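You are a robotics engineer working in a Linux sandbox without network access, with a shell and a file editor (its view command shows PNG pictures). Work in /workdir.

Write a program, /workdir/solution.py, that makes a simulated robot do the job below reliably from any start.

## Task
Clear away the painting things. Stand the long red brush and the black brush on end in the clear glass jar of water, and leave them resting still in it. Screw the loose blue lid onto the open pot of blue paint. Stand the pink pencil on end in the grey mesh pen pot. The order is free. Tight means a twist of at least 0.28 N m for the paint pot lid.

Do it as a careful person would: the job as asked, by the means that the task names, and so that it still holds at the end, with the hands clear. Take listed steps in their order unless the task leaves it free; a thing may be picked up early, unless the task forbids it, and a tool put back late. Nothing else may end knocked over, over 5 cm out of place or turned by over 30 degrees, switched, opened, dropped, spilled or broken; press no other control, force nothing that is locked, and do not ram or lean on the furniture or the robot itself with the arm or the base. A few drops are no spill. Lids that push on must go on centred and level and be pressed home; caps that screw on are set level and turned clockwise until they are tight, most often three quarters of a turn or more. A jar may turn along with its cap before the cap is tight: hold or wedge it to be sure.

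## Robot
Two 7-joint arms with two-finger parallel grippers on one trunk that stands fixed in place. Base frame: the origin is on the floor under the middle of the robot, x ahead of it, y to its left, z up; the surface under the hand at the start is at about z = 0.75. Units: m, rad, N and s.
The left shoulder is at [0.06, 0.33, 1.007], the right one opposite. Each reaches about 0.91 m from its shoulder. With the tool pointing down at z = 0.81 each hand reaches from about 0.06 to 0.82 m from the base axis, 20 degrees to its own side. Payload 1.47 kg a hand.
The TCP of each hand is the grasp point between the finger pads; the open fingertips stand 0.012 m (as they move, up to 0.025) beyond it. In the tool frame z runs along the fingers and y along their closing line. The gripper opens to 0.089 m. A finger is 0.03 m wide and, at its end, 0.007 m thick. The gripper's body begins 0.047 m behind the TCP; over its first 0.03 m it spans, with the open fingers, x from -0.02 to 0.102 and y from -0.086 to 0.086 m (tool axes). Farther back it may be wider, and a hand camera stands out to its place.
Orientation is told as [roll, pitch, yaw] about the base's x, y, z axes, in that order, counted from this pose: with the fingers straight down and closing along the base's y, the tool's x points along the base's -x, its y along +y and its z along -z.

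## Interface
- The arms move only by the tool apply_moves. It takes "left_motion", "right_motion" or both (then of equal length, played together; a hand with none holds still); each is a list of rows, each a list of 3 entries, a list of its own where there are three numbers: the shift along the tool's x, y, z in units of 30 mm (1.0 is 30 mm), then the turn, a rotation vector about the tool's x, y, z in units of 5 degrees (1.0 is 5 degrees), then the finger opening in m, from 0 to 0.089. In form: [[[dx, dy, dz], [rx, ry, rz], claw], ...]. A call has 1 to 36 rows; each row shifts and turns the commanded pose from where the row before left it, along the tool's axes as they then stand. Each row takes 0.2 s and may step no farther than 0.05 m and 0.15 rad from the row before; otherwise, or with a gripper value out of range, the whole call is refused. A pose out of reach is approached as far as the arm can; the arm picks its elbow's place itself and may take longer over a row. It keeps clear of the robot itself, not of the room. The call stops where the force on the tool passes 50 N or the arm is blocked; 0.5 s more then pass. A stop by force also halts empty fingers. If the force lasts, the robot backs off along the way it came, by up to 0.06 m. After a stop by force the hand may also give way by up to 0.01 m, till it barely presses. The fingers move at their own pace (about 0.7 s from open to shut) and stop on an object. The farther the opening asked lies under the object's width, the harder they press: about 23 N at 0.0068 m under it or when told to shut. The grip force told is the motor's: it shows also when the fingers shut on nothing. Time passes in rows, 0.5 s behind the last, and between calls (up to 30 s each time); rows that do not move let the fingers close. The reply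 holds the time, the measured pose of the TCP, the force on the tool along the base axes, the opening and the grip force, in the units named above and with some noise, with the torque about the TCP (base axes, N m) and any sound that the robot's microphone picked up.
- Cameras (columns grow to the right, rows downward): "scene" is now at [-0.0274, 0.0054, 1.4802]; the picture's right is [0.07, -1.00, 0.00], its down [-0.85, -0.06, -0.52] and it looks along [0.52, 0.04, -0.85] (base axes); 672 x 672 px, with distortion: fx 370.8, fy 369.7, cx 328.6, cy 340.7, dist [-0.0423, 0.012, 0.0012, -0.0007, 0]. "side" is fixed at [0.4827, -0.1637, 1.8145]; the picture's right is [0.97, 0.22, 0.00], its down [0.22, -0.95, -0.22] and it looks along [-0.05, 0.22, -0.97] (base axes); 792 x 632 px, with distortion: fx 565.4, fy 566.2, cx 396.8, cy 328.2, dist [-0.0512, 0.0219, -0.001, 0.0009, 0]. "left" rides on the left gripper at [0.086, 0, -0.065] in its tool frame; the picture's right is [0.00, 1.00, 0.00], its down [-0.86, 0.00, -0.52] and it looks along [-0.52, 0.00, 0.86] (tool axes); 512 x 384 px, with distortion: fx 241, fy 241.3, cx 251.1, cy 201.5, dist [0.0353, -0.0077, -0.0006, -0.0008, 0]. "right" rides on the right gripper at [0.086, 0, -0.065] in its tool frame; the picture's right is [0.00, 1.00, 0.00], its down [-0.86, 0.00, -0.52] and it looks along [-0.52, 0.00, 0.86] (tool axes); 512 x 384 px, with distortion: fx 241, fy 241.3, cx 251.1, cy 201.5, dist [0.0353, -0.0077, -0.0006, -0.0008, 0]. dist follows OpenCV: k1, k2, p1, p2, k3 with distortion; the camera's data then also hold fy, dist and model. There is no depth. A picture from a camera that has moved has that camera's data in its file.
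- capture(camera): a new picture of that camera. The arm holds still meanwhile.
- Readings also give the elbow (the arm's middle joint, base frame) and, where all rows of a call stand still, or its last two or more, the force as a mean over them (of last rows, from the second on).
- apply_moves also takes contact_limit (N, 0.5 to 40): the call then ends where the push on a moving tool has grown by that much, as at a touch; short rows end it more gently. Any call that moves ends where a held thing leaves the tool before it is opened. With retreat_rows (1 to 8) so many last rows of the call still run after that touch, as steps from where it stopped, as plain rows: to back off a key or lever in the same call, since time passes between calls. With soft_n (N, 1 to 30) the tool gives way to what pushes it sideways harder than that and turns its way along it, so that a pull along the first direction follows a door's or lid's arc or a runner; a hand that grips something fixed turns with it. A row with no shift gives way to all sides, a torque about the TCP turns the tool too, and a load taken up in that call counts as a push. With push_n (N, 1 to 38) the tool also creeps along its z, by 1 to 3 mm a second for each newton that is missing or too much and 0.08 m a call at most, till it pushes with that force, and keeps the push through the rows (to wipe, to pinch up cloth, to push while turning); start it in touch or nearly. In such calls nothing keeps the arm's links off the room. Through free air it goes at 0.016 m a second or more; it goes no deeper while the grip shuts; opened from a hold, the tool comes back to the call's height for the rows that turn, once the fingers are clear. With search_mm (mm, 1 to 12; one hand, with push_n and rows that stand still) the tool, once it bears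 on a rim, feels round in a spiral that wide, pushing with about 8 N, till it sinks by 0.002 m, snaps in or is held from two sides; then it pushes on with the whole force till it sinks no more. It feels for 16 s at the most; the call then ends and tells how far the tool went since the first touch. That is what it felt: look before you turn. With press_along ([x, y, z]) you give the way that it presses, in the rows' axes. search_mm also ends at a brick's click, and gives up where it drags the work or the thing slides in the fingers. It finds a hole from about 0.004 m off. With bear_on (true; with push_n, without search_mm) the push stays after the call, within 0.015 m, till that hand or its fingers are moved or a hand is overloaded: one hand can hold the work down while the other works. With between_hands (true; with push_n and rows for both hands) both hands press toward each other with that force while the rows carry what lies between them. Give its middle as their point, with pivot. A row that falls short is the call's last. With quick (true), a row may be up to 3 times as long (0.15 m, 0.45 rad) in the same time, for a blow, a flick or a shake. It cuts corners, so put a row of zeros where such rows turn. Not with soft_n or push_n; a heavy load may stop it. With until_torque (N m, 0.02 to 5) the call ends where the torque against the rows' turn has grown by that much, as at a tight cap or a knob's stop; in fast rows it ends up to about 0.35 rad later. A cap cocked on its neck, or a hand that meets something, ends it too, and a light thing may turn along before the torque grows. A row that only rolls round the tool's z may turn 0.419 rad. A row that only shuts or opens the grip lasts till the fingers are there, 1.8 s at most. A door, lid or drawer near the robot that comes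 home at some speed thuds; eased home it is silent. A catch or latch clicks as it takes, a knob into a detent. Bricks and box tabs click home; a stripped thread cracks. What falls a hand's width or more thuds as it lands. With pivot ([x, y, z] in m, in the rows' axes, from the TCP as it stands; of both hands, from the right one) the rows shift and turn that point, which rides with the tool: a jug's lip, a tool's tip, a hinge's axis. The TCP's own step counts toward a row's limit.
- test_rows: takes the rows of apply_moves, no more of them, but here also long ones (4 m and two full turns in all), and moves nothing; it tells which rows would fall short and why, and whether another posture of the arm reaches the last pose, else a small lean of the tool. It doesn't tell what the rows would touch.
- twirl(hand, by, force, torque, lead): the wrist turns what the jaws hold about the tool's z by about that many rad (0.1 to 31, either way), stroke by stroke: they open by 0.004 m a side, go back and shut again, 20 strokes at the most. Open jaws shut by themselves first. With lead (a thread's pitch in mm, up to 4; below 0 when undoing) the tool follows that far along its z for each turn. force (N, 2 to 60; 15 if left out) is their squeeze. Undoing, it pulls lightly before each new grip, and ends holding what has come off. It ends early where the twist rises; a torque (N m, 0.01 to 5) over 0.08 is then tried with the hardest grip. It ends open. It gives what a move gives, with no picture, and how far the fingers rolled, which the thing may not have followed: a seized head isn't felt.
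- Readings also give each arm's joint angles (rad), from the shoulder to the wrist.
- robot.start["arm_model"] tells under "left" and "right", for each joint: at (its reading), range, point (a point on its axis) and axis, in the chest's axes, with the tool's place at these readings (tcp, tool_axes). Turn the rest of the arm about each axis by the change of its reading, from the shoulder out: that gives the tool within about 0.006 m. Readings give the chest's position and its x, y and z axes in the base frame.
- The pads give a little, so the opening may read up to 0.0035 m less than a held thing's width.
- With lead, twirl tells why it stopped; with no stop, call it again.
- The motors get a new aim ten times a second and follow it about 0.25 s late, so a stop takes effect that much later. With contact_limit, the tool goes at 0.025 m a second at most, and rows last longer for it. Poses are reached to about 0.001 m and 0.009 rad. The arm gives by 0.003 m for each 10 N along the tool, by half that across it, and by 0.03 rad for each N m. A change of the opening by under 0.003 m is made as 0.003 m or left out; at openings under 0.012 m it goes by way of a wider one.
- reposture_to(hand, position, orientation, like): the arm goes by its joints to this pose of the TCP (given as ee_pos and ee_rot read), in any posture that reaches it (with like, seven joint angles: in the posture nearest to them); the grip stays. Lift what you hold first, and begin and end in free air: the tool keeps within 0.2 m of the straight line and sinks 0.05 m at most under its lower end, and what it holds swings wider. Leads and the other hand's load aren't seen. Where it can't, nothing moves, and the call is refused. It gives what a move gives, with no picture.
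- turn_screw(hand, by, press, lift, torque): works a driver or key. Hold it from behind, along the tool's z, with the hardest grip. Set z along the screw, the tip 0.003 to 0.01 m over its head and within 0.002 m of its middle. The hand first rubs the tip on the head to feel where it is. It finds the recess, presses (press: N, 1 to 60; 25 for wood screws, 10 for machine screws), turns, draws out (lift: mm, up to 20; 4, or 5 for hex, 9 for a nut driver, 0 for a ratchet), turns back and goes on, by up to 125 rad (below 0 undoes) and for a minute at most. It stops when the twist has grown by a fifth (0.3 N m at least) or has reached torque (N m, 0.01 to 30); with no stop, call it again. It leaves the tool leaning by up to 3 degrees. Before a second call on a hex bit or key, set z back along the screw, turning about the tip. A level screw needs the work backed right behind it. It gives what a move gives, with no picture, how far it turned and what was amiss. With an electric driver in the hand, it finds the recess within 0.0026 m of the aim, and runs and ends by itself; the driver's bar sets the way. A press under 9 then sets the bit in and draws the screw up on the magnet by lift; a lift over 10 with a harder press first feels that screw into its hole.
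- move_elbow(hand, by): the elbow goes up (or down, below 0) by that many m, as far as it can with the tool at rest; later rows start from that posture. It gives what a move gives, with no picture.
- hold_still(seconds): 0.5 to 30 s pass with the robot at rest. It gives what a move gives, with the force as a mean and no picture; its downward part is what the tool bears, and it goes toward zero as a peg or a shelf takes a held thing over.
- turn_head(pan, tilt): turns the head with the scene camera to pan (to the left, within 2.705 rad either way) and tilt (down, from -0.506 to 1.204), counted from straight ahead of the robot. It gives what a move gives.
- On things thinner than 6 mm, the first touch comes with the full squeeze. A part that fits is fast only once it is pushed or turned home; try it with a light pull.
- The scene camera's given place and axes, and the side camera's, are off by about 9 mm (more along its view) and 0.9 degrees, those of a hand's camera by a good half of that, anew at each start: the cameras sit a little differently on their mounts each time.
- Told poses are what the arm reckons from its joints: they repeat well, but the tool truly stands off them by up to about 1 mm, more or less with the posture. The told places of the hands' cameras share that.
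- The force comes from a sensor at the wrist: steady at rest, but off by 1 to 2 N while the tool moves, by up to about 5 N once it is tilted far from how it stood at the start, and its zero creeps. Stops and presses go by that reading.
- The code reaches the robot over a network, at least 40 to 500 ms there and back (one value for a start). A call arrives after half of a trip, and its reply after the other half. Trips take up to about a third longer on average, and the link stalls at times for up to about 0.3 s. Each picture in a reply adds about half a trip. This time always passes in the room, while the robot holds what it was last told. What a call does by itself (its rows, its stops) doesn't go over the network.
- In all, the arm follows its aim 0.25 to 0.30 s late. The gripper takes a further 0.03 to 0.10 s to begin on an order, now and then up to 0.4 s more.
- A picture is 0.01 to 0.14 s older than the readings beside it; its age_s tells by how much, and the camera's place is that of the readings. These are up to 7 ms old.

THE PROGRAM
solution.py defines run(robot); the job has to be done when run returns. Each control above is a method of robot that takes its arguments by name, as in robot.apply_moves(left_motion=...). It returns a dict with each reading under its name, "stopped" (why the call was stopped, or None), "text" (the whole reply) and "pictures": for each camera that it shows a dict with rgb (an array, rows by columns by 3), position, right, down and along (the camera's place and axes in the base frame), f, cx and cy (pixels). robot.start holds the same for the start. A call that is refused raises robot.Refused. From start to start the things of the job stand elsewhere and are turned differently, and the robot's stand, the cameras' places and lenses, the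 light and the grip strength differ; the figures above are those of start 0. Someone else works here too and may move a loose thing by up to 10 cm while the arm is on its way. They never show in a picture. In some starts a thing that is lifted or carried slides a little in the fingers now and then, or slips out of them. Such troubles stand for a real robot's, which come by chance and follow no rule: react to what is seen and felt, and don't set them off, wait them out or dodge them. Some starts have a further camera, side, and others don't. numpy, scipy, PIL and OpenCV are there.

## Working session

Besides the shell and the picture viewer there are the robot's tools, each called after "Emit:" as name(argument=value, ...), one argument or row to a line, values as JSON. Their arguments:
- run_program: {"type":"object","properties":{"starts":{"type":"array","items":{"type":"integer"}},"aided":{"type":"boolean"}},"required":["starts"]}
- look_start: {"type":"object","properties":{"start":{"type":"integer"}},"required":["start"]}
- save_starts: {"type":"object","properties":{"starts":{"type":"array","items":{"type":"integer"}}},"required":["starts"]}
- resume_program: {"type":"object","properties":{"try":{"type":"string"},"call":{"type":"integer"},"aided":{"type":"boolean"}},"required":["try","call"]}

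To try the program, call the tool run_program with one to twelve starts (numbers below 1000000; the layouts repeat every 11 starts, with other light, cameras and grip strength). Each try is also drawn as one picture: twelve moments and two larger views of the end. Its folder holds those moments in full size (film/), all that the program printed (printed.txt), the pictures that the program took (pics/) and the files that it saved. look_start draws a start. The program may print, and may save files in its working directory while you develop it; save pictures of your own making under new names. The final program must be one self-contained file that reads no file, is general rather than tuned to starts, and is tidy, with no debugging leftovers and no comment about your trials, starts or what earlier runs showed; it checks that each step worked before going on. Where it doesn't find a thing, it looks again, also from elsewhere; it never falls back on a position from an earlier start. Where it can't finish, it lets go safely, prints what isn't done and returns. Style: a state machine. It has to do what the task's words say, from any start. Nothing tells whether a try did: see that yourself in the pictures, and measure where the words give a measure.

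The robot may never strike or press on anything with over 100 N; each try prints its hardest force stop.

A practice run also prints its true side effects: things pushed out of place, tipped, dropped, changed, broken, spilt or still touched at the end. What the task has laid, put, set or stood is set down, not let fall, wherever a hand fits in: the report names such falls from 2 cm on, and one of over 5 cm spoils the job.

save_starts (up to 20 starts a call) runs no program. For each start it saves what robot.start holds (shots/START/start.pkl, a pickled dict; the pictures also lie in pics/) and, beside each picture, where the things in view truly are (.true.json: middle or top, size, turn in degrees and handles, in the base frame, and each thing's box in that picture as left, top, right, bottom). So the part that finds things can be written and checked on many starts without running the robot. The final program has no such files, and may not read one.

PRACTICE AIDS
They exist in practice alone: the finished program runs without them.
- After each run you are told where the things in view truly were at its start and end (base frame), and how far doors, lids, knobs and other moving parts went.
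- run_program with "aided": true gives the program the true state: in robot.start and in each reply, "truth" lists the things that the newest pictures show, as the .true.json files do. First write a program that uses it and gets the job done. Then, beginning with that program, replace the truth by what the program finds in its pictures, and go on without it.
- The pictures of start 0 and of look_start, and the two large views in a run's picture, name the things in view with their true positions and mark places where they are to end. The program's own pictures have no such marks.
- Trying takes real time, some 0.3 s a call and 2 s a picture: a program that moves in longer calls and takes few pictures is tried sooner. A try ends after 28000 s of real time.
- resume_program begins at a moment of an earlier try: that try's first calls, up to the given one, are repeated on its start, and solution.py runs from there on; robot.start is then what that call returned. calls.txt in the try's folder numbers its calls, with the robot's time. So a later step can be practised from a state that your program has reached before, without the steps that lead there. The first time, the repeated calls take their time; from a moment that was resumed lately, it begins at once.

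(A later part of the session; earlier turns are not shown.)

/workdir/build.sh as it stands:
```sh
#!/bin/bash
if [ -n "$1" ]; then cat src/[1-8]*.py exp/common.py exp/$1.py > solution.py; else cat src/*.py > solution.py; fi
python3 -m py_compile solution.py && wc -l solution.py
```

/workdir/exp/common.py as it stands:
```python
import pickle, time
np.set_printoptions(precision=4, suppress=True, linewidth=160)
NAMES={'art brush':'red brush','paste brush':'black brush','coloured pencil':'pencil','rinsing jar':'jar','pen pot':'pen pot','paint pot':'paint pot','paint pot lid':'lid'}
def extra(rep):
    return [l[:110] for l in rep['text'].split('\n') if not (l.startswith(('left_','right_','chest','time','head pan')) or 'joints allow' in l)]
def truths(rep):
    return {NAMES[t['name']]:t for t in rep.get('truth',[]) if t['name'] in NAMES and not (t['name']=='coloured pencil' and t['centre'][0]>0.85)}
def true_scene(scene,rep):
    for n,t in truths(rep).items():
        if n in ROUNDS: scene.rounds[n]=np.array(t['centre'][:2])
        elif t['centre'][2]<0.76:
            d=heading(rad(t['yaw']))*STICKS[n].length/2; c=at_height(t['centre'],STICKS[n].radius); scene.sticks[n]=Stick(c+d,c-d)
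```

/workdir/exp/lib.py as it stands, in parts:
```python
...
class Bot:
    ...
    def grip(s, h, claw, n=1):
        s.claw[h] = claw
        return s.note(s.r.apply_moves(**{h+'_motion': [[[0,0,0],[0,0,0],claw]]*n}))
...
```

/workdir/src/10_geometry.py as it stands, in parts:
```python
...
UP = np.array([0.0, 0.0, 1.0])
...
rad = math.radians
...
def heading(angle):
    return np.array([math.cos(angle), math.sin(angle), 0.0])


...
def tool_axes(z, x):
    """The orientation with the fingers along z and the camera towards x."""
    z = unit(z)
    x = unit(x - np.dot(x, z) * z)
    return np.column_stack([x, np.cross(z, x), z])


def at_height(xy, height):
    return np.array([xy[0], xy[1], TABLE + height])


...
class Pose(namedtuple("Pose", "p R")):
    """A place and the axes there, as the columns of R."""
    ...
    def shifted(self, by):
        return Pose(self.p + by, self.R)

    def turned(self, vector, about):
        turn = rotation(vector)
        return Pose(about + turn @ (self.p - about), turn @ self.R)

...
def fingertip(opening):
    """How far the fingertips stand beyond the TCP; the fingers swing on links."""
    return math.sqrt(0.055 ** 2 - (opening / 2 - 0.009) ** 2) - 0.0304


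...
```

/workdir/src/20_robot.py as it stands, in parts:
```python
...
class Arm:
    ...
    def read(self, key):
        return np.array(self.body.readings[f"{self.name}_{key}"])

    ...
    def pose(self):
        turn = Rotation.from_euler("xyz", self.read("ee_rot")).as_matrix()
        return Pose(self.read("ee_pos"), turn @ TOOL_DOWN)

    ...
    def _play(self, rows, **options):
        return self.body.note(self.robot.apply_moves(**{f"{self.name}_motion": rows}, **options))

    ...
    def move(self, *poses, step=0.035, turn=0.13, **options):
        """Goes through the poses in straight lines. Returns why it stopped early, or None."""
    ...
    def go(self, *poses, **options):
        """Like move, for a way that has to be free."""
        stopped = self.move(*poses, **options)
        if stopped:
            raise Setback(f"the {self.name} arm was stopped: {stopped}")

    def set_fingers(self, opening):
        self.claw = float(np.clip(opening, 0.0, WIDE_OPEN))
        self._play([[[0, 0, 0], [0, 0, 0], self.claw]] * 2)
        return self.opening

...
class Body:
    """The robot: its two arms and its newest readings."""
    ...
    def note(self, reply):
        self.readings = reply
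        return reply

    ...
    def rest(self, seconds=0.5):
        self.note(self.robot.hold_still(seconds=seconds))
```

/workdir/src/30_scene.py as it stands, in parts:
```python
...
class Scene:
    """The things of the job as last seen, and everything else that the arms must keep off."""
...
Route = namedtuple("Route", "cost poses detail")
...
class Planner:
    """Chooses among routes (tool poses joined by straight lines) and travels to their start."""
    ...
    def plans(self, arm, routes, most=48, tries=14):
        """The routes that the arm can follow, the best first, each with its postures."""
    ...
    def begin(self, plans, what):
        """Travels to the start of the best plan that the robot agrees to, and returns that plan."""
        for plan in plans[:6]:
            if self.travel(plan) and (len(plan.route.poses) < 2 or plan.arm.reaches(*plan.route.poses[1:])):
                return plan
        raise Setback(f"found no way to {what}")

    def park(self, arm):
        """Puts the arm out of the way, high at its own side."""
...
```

View /workdir/v/a.png

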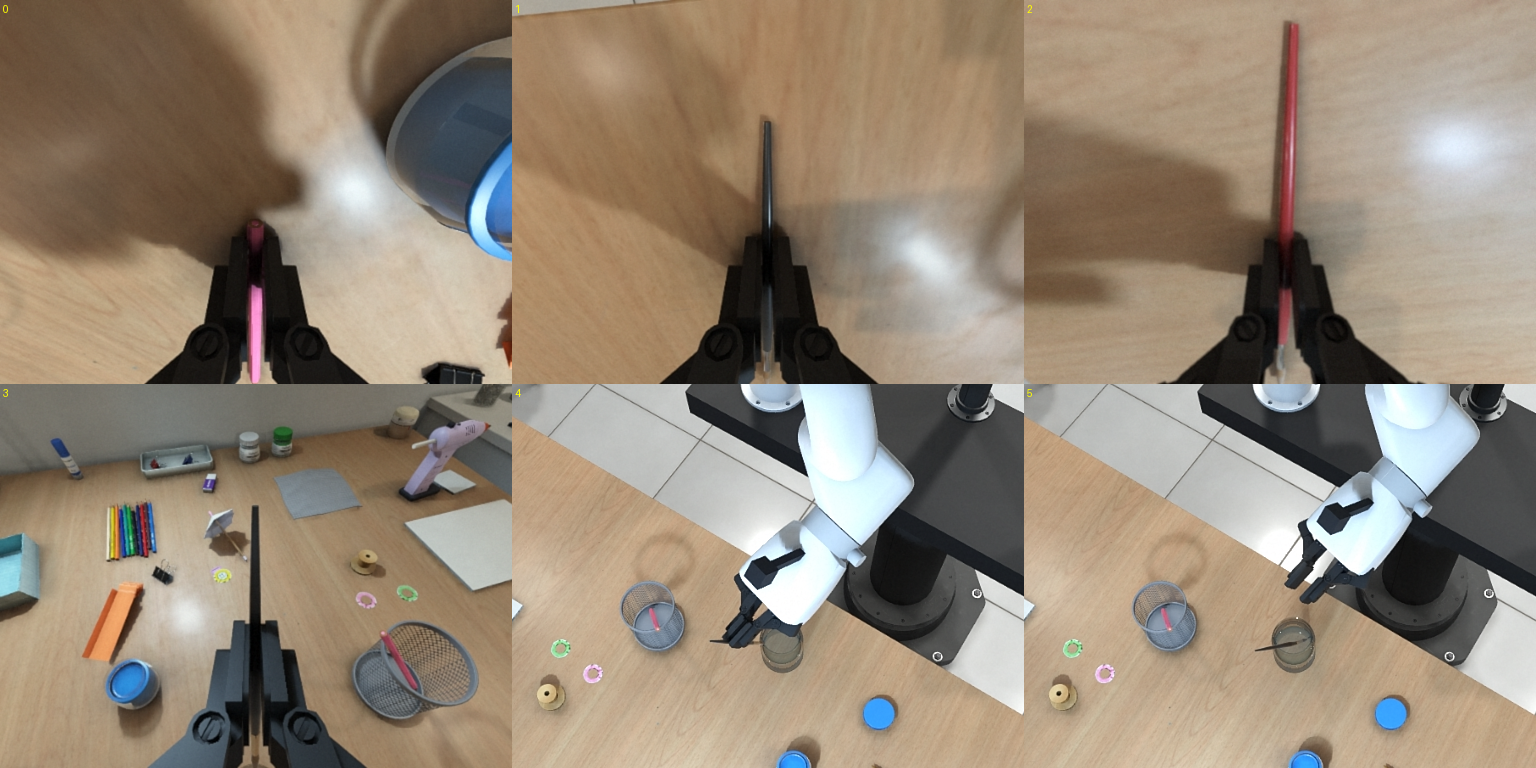

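```bash
cd /workdir
cat > exp/e6.py <<'E'
def run(robot):
    body=Body(robot); scene=Scene(); pl=Planner(body,scene); true_scene(scene,robot.start)
    log=open('log.txt','w'); L,Rr=body.arms['left'],body.arms['right']
    def T(n): return truths(body.readings)[n]
    def show(a,tag):
        r=body.readings; p,l=T('paint pot'),T('lid')
        print(tag,a.pose.p,'F',a.read('contact_force'),'Tz',a.read('ft_torque')[2],'pot',p['centre'][:2],p['yaw'],'lid',l['centre'],l['yaw'],l['tilt'],[e[:230] for e in r['text'].split('\n')[-2:] if not e.startswith(('chest','head'))],file=log,flush=True)
    def snap(c,n): pickle.dump(robot.capture(camera=c)['pictures'][c],open(n+'.pkl','wb'))
    pl.park(Rr); lid=scene.rounds['lid']; pot=scene.rounds['paint pot']
    routes=[Route(0,[Pose(at_height(pot,0.15),tool_axes(-UP,heading(rad(a-60*k)))) for k in range(6)],None) for a in range(0,360,10)]
    R=pl.begin(pl.plans(L,routes),'x').route.poses[0].R
    L.go(Pose(at_height(lid,0.15),R)); L.set_fingers(0.064); L.go(Pose(at_height(lid,0.0235),R)); L.set_fingers(0.04); L.go(Pose(at_height(lid,0.1),R),Pose(at_height(pot,0.1),R)); snap('left','a')
    for k,(off,search) in enumerate([(2,0),(3,0),(5,0),(2,1),(3,1),(0,0)]):
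        body.rest(); d=np.array(T('paint pot')['centre'])-T('lid')['centre']; d[2]=0
        L.go(Pose(at_height(L.aim.p+d+heading(k*2.0)*off/1000,0.085),R)); show(L,f'--- off {off} search {search}')
        L.move(L.aim.shifted(-UP*0.025),step=0.002,contact_limit=3); show(L,'touch')
        if search:
            body.note(L._play([[[0,0,0],[0,0,0],L.claw]]*3,push_n=8,search_mm=5)); L.aim=L.pose; show(L,'search')
        L.set_fingers(0.064); show(L,'open'); snap('left',f'b{k}')
        c=np.array(T('lid')['centre']); L.go(Pose(c+UP*0.0165,R)); L.set_fingers(0.04)
        if off: L.go(L.aim.shifted(UP*0.03))
    for i in range(10):
        s=L.move(L.aim.turned([0,0,-rad(30)],L.aim.p),turn=0.15,push_n=20,bear_on=True); show(L,'turn')
        if L.read('ft_torque')[2]>0.09: break
    L.set_fingers(0.064); show(L,'open'); L.go(L.aim.shifted(UP*0.1))
    pot=np.array(T('paint pot')['centre']); del scene.rounds['lid']; scene.rounds['paint pot']=pot[:2]
    u=heading(rad(70)); p=rad(26); t=rad(25)
    Rh=tool_axes(math.cos(p)*u-math.sin(p)*UP,UP)
    tipc=at_height(pot,0.003+0.016*math.cos(p))+u*(0.011-0.016*math.sin(p))
    hold=Pose(tipc-Rh[:,2]*fingertip(0.052),Rh); pre=hold.shifted(-u*0.06+UP*0.03); hov=pre.shifted(UP*0.12)
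    Rl=tool_axes(-math.sin(t)*u-math.cos(t)*UP,u)
    axis=at_height(pot,0.044); grip=Pose(axis-Rl[:,2]*fingertip(0.047),Rl)
    g0=grip.turned([0,0,rad(18)],axis); g1=grip.turned([0,0,-rad(18)],axis); lh=g0.shifted(-g0.R[:,2]*0.1+u*0.04)
    pl.begin(pl.plans(L,[Route(0,[lh,g0,g1],None)],tries=100),'l'); pl.begin(pl.plans(Rr,[Route(0,[hov,pre,hold],None)],tries=100),'r')
    Rr.set_fingers(0.07); Rr.go(pre); Rr.go(hold,step=0.01,contact_limit=6); Rr.set_fingers(0.04)
    def tw(a): return a.read('ft_torque')[2]+np.cross(a.pose.p-axis,a.read('contact_force'))[2]
    for stroke in range(8):
        L.set_fingers(0.06); L.go(g0.shifted(-g0.R[:,2]*0.03),g0,step=0.01,contact_limit=6); z=(tw(L),tw(Rr)); L.set_fingers(0.04)
        for i in range(9):
            s=L.move(L.aim.turned([0,0,-rad(4)],axis)); a=tw(L)-z[0]
            print('   stroke',stroke,i,'twist %.3f %.3f'%(a,tw(Rr)-z[1]),T('paint pot')['yaw'],T('lid')['yaw'],T('lid')['centre'],s,extra(body.readings),file=log)
            if s or a>0.75: break
        if s or a>0.75: break
        L.set_fingers(0.06); L.go(L.aim.shifted(-L.aim.R[:,2]*0.03))
    L.set_fingers(0.06); show(L,'open'); L.move(L.aim.shifted(-L.aim.R[:,2]*0.08)); Rr.set_fingers(0.07); Rr.move(pre,hov); show(Rr,'end')
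E
./build.sh e6
```

```text
578 solution.py
```

Emit:
run_program(
  starts=[1],
  aided=true,
)

```text
start 1: the program crashed; ended at 48 s after 31 calls; force stops 0; side effects: paint blue tipped; spilled 39 ml or g; paint blue was pushed out of place; pencil pink is still touched; paint blue is still touched; something was spilt; picture: runs/008_start1/film.png
truly, at the start (base frame, m): art brush middle [0.589, 0.292, 0.755], turned -98.0 degrees; rinsing jar middle [0.496, -0.029, 0.794], turned -99.0 degrees; paste brush middle [0.503, -0.431, 0.754], turned -5.0 degrees; paint pot middle [0.642, 0.085, 0.775], turned 152.0 degrees; coloured pencil middle [0.697, -0.035, 0.753], turned -33.0 degrees; pen pot middle [0.566, -0.221, 0.799], turned -149.0 degrees; paint pot lid middle [0.5, 0.15, 0.756], turned -90.0 degrees; paper swim ring middle [0.685, -0.265, 0.75], its own corners [[0.674, -0.254, 0.75], [0.674, -0.276, 0.75], [0.696, -0.276, 0.75], [0.696, -0.254, 0.75]], 100% lying open; paper swim ring middle [0.68, -0.335, 0.75], its own corners [[0.669, -0.324, 0.75], [0.669, -0.346, 0.75], [0.691, -0.346, 0.75], [0.691, -0.324, 0.75]], 100% lying open
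truly, at the end (base frame, m): art brush middle [0.589, 0.292, 0.755], turned -98.0 degrees; rinsing jar middle [0.496, -0.029, 0.794], turned -99.0 degrees; paste brush middle [0.503, -0.431, 0.754], turned -5.0 degrees; paint pot middle [0.644, 0.03, 0.777], turned -170.0 degrees; coloured pencil middle [0.698, -0.034, 0.753], turned -34.0 degrees; pen pot middle [0.566, -0.221, 0.799], turned -149.0 degrees; paint pot lid middle [0.625, -0.021, 0.756], turned 21.0 degrees; paper swim ring middle [0.793, -0.052, 0.75], its own corners [[0.782, -0.041, 0.75], [0.782, -0.063, 0.75], [0.804, -0.063, 0.75], [0.804, -0.041, 0.75]], 100% lying open; paper air bed middle [0.796, -0.048, 0.75], its own corners [[0.78, -0.043, 0.75], [0.786, -0.062, 0.75], [0.816, -0.051, 0.75], [0.81, -0.033, 0.75]], 100% lying open; paper slide middle [0.756, 0.113, 0.761], its own corners [[0.7, 0.158, 0.758], [0.685, 0.123, 0.758], [0.794, 0.082, 0.75], [0.805, 0.107, 0.75]], 75% lying open; black binder clip jaw middle [0.816, 0.05, 0.758], turned to -0.0 degrees (shut 0.0, open 38.0); black binder clip upper wire middle [0.822, 0.043, 0.766], turned to -0.0 degrees (shut 0.0, open 160.0); binder clip middle [0.817, 0.048, 0.758], turned -50.0 degrees; black binder clip lower wire middle [0.825, 0.039, 0.751], turned to -0.0 degrees (shut 0.0, open 160.0); paper swim ring middle [0.685, -0.265, 0.75], its own corners [[0.674, -0.254, 0.75], [0.674, -0.276, 0.75], [0.696, -0.276, 0.75], [0.696, -0.254, 0.75]], 100% lying open; paper parasol middle [0.862, -0.076, 0.774], turned -75.0 degrees
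truly, parts that move: black binder clip jaw turns from 0 (shut) to 38 (open) degrees: -0 at the start, -0 to -0 on the way, -0 at the end; black binder clip upper wire turns from 0 (shut) to 160 (open) degrees: -0 at the start, -0 to -0 on the way, -0 at the end; black binder clip lower wire turns from 0 (shut) to 160 (open) degrees: -0 at the start, -0 to -0 on the way, -0 at the end
Traceback (most recent call last):
  File "solution.py", line 553, in run
    c=np.array(T('lid')['centre']); L.go(Pose(c+UP*0.0165,R)); L.set_fingers(0.04)
                                    ~~~~^^^^^^^^^^^^^^^^^^^^^
  File "solution.py", line 268, in go
    raise Setback(f"the {self.name} arm was stopped: {stopped}")
<run_path>.Setback: the left arm was stopped: fell short
```

```bash
cd /workdir; d=$(ls -d runs/* | tail -1); sed 's/stopped in row.*as much as was asked.*/TOUCH/' $d/log.txt | cut -c1-330 | awk '/stroke/{ if ($5<0.07 && $3!=8) next} {print}'
```

```text
--- off 2 search 0 [0.6442 0.0848 0.8358] F [0.1 0.4 0.1] Tz 0.0 pot [0.642, 0.085] 152.0 lid [0.644, 0.084, 0.818] -90.0 0 []
touch [0.6437 0.0847 0.8235] F [ 0.1 -0.3  0.2] Tz 0.01 pot [0.642, 0.085] 151.0 lid [0.644, 0.084, 0.806] -90.0 0 ["TOUCH
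open [0.6436 0.0847 0.8235] F [-0.3 -0.1  0. ] Tz 0.01 pot [0.642, 0.085] 151.0 lid [0.644, 0.083, 0.803] -90.0 11 []
--- off 3 search 0 [0.6405 0.088  0.8352] F [-0.4  0.1 -0.1] Tz 0.01 pot [0.642, 0.085] 151.0 lid [0.64, 0.088, 0.819] -90.0 11 []
touch [0.6417 0.0881 0.8268] F [-0.4  0.3  0.3] Tz 0.01 pot [0.643, 0.085] 152.0 lid [0.641, 0.088, 0.81] -90.0 11 ["TOUCH
open [0.6409 0.0878 0.8272] F [-0.2 -0.2 -0.3] Tz 0.02 pot [0.642, 0.085] 151.0 lid [0.639, 0.089, 0.802] -91.0 19 []
--- off 5 search 0 [0.6373 0.0811 0.8351] F [0.2 0.1 0. ] Tz 0.01 pot [0.641, 0.084] 151.0 lid [0.638, 0.08, 0.82] -87.0 20 []
touch [0.6373 0.0812 0.8289] F [-0.3 -0.2  0.5] Tz 0.0 pot [0.641, 0.084] 151.0 lid [0.638, 0.08, 0.813] -87.0 19 ["TOUCH
open [0.6373 0.0813 0.8289] F [-0.4  0.1  0.1] Tz 0.0 pot [0.641, 0.084] 151.0 lid [0.625, -0.021, 0.756] 21.0 179 []
```

```bash
cd /workdir; ls; cat build.sh; wc -l src/* exp/*
```

```text
__pycache__
build.sh
cam.py
exp
mk.sh
mont.py
pics
runs
shots
solution.py
src
start0
tools_truth.py
v
#!/bin/bash
if [ -n "$1" ]; then cat src/[1-8]*.py exp/common.py exp/$1.py > solution.py; else cat src/*.py > solution.py; fi
python3 -m py_compile solution.py && wc -l solution.py
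  192 src/10_geometry.py
  123 src/20_robot.py
  206 src/30_scene.py
   12 exp/common.py
   17 exp/e1.py
   19 exp/e2.py
   20 exp/e3.py
   52 exp/e4.py
   41 exp/e5.py
   45 exp/e6.py
   52 exp/lib.py
  779 total
```

```bash
cd /workdir; cat src/10_geometry.py src/20_robot.py
```

```text
"""Clears away the painting things: the lid is screwed onto the paint pot, the pencil
is stood in the pen pot and both brushes are stood, bristles down, in the jar."""
import itertools
import math
from collections import namedtuple

import cv2
import numpy as np
from scipy.optimize import least_squares
from scipy.spatial import cKDTree
from scipy.spatial.transform import Rotation

# ---------------------------------------------------------------------------- geometry

HANDS = ("left", "right")
OTHER = {"left": "right", "right": "left"}
UP = np.array([0.0, 0.0, 1.0])
TOOL_DOWN = np.diag([-1.0, 1.0, -1.0])
TABLE = 0.75
WIDE_OPEN = 0.089
rad = math.radians


def unit(v):
    v = np.asarray(v, float)
    return v / np.linalg.norm(v, axis=-1, keepdims=True)


def heading(angle):
    return np.array([math.cos(angle), math.sin(angle), 0.0])


def rotation(vector):
    return Rotation.from_rotvec(vector).as_matrix()


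def rotation_vector(matrix):
    return Rotation.from_matrix(matrix).as_rotvec()


def tool_axes(z, x):
    """The orientation with the fingers along z and the camera towards x."""
    z = unit(z)
    x = unit(x - np.dot(x, z) * z)
    return np.column_stack([x, np.cross(z, x), z])


def at_height(xy, height):
    return np.array([xy[0], xy[1], TABLE + height])


def segment_distance(points, a, b):
    along = np.clip((points - a) @ (b - a) / np.dot(b - a, b - a), 0.0, 1.0)
    return np.linalg.norm(points - a - along[..., None] * (b - a), axis=-1)


class Pose(namedtuple("Pose", "p R")):
    """A place and the axes there, as the columns of R."""

    def world(self, local):
        return self.p + np.asarray(local) @ self.R.T

    def local(self, world):
        return (np.asarray(world) - self.p) @ self.R

    def shifted(self, by):
        return Pose(self.p + by, self.R)

    def turned(self, vector, about):
        turn = rotation(vector)
        return Pose(about + turn @ (self.p - about), turn @ self.R)

    def towards(self, goal, share):
        turn = rotation_vector(self.R.T @ goal.R)
        return Pose(self.p + share * (goal.p - self.p), self.R @ rotation(share * turn))

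    def gap(self, goal):
        return np.linalg.norm(goal.p - self.p), np.linalg.norm(rotation_vector(self.R.T @ goal.R))


def subdivide(poses, step, turn):
    """The poses with others put in between, no farther apart than step and turn."""
    path = [poses[0]]
    for a, b in zip(poses, poses[1:]):
        distance, angle = a.gap(b)
        count = max(1, math.ceil(distance / step), math.ceil(angle / turn))
        path += [a.towards(b, (i + 1) / count) for i in range(count)]
    return path


# --------------------------------------------------------------------- the robot's shape

FINGER_HALF_WIDTH = 0.016
CAMERA_PLACE = np.array([0.086, 0.0, -0.065])
CAMERA_AXES = np.column_stack([[0, 1, 0], unit([-0.857, 0, -0.515]), unit([-0.515, 0, 0.857])])


def fingertip(opening):
    """How far the fingertips stand beyond the TCP; the fingers swing on links."""
    return math.sqrt(0.055 ** 2 - (opening / 2 - 0.009) ** 2) - 0.0304


def balls(xs, ys, zs, radius):
    return [(x, y, z, radius) for x in xs for y in ys for z in zs]


def ball_chain(a, b, radius, count):
    return [(*point, radius) for point in np.linspace(a, b, count)]


def hand_balls(opening):
    """The hand as balls (x, y, z, radius) in the tool frame."""
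    tip, half = fingertip(opening), opening / 2
    across = np.linspace(-0.0125, 0.0125, 4)
    shape = []
    for side in (-1, 1):
        knuckle = (0.0, side * (0.047 + 0.35 * opening), -0.038 - 0.34 * opening)
        shape += balls(across, [side * (half + 0.0035)], [tip - 0.0035, tip - 0.009], 0.0035)
        shape += balls([-0.0095, 0, 0.0095], [side * (half + 0.0065)],
                       tip - np.array([0.017, 0.026, 0.035]), 0.0065)
        shape += balls([-0.006, 0.006], [side * (half + 0.008)], [tip - 0.047, tip - 0.06], 0.009)
        shape += ball_chain((0, side * (half + 0.012), tip - 0.046), knuckle, 0.008, 5)
        shape += ball_chain(knuckle, (0, side * 0.04, -0.085), 0.009, 4)
        shape += balls([-0.011, 0.011], side * np.array([0.009, 0.026, 0.043]), [-0.056], 0.01)
    for z, radius, reach in ((-0.07, 0.023, 0.029), (-0.09, 0.028, 0.023), (-0.115, 0.033, 0.016)):
        shape += balls([0], [-reach, 0, reach], [z], radius)
    shape += balls([0], [0], np.linspace(-0.145, -0.27, 6), 0.042)
    shape += [(0, 0.045, -0.165, 0.014)]
    shape += balls([-0.05], [-0.01, 0.01], [-0.087, -0.1, -0.113], 0.009)
    shape += ball_chain((0.035, 0, -0.12), (0.08, 0, -0.088), 0.008, 5)
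    shape += [(0.093, 0, -0.077, 0.021)]
    return np.array(shape)


def place_balls(shape, p, R):
    """Balls of the tool frame in the base frame, for one pose or for many."""
    centres = np.asarray(p)[..., None, :] + shape[:, :3] @ np.swapaxes(R, -1, -2)
    radii = np.broadcast_to(shape[:, 3:], centres.shape[:-1] + (1,))
    return np.concatenate([centres, radii], axis=-1)


class Kinematics:
    """One arm's joints. All methods work on many postures (rows of seven angles) at once."""

    def __init__(self, model, chest):
        self.zero = np.array(model["at"])
        self.low, self.high = np.array(model["range"]).T
        self.points = chest.world(model["point"])
        self.axes = unit(np.array(model["axis"]) @ chest.R.T)
        self.tool = Pose(chest.world(model["tcp"]), chest.R @ np.array(model["tool_axes"]).T)
        self.shoulder = self.points[0]

    def forward(self, postures):
        """Each joint's point and axis, and the tool's place and axes."""
        count = len(postures)
        turn, shift = np.tile(np.eye(3), (count, 1, 1)), np.zeros((count, 3))
        points, axes = np.empty((count, 7, 3)), np.empty((count, 7, 3))
        for j, (point, axis) in enumerate(zip(self.points, self.axes)):
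            points[:, j], axes[:, j] = turn @ point + shift, turn @ axis
            angle = (postures[:, j] - self.zero[j])[:, None, None]
            cross = np.cross(np.eye(3), axis)
            turn = turn @ (np.eye(3) + np.sin(angle) * cross + (1 - np.cos(angle)) * (cross @ cross))
            shift = points[:, j] - turn @ point
        return points, axes, turn @ self.tool.p + shift, turn @ self.tool.R

    def solve(self, p, R, postures, rounds):
        """Postures near the given ones that reach the poses, and which of them do."""
        for _ in range(rounds + 1):
            solved = postures
            points, axes, tcp, tool = self.forward(postures)
            error = np.hstack([p - tcp, 0.3 * rotation_vector(R @ np.swapaxes(tool, 1, 2))])
            slopes = np.concatenate([np.cross(axes, tcp[:, None] - points), 0.3 * axes], axis=2)
            normal = np.swapaxes(slopes, 1, 2) @ slopes + 2e-4 * np.eye(6)
            step = (slopes @ np.linalg.solve(normal, error[..., None]))[..., 0]
            step /= np.maximum(1.0, np.abs(step).max(axis=1, keepdims=True) / 0.6)
            postures = np.clip(postures + step, self.low, self.high)
        return solved, np.linalg.norm(error, axis=1) < 0.002

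    def limit_margin(self, postures):
        return np.minimum(postures - self.low, self.high - postures).min(axis=-1)

    @staticmethod
    def link_balls(points, axes):
        """The upper arm, the forearm and the wrist as balls."""
        shoulder, elbow, wrist = points[:, 1], points[:, 3], points[:, 5]
        forearm = wrist + axes[:, 4] * np.sum((elbow - wrist) * axes[:, 4], axis=1, keepdims=True)
        parts = [(shoulder + (elbow - shoulder) * s, 0.085) for s in (0.35, 0.7, 1.0)]
        parts += [(forearm + (wrist - forearm) * s, 0.068) for s in np.linspace(0, 0.8, 5)]
        parts += [(wrist + axes[:, 5] * s, 0.052) for s in (-0.035, 0.035)]
        return np.stack([np.column_stack([c, np.full(len(c), r)]) for c, r in parts], axis=1)


# ------------------------------------------------------------------------------- motion


class Setback(Exception):
    """A step did not go as planned; the state machine looks again and goes on from there."""


class Arm:
    """Commands one arm and keeps its commanded pose, its finger opening and its load."""

    def __init__(self, body, name):
        start = body.readings
        self.body, self.robot, self.name = body, body.robot, name
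        chest = Pose(np.array(start["chest position"]), np.array(start["chest axes"]).T)
        self.kinematics = Kinematics(start["arm_model"][name], chest)
        self.side = np.sign(self.kinematics.shoulder[1])
        self.aim = self.pose
        self.claw = WIDE_OPEN
        self.load = np.empty((0, 4))

    def read(self, key):
        return np.array(self.body.readings[f"{self.name}_{key}"])

    @property
    def pose(self):
        turn = Rotation.from_euler("xyz", self.read("ee_rot")).as_matrix()
        return Pose(self.read("ee_pos"), turn @ TOOL_DOWN)

    @property
    def posture(self):
        return self.read("joint angles")

    @property
    def opening(self):
        return float(self.read("opening"))

    def shape(self, opening=None):
        """The hand and what it holds, as balls in the tool frame."""
        return np.vstack([hand_balls(self.opening if opening is None else opening), self.load])

    def balls(self):
        """The whole arm as it stands, as balls in the base frame."""
        points, axes, _, _ = self.kinematics.forward(self.posture[None])
        return np.vstack([Kinematics.link_balls(points, axes)[0], place_balls(self.shape(), *self.pose)])

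    def _rows(self, path):
        return [[(a.local(b.p) / 0.03).tolist(), (rotation_vector(a.R.T @ b.R) / rad(5)).tolist(), self.claw]
                for a, b in zip(path, path[1:])]

    def _play(self, rows, **options):
        return self.body.note(self.robot.apply_moves(**{f"{self.name}_motion": rows}, **options))

    def reaches(self, *poses):
        rows = self._rows(subdivide([self.aim, *poses], 0.1, 0.4))
        return "fall short" not in self.robot.test_rows(**{f"{self.name}_motion": rows})["text"]

    def move(self, *poses, step=0.035, turn=0.13, **options):
        """Goes through the poses in straight lines. Returns why it stopped early, or None."""
        path = subdivide([self.aim, *poses], step, turn)
        for first in range(0, len(path) - 1, 36):
            part = path[first:first + 37]
            stopped = self._play(self._rows(part), **options)["stopped"]
            distance, angle = self.pose.gap(part[-1])
            on_course = distance < 0.004 and angle < 0.05
            self.aim = part[-1] if on_course and not stopped and "push_n" not in options else self.pose
            if stopped:
                return stopped
            if not on_course and "push_n" not in options:
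                return "fell short"
        return None

    def go(self, *poses, **options):
        """Like move, for a way that has to be free."""
        stopped = self.move(*poses, **options)
        if stopped:
            raise Setback(f"the {self.name} arm was stopped: {stopped}")

    def set_fingers(self, opening):
        self.claw = float(np.clip(opening, 0.0, WIDE_OPEN))
        self._play([[[0, 0, 0], [0, 0, 0], self.claw]] * 2)
        return self.opening

    def release(self, opening):
        self.load = np.empty((0, 4))
        self.set_fingers(opening)

    def swing(self, posture, pose=None):
        """Goes by its joints to the posture. Returns False if the robot refuses."""
        if pose is None:
            _, _, p, R = self.kinematics.forward(posture[None])
            pose = Pose(p[0], R[0])
        angles = Rotation.from_matrix(pose.R @ TOOL_DOWN).as_euler("xyz")
        try:
            reply = self.robot.reposture_to(hand=self.name, position=pose.p.tolist(),
                                            orientation=angles.tolist(), like=posture.tolist())
        except self.robot.Refused:
            return False
        self.body.note(reply)
        distance, angle = self.pose.gap(pose)
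        self.aim = pose if distance < 0.003 and angle < 0.03 else self.pose
        if reply["stopped"]:
            raise Setback(f"the {self.name} arm was stopped: {reply['stopped']}")
        return True


class Body:
    """The robot: its two arms and its newest readings."""

    def __init__(self, robot):
        self.robot, self.readings = robot, robot.start
        self.arms = {name: Arm(self, name) for name in HANDS}

    def note(self, reply):
        self.readings = reply
        return reply

    def other(self, arm):
        return self.arms[OTHER[arm.name]]

    def rest(self, seconds=0.5):
        self.note(self.robot.hold_still(seconds=seconds))
```

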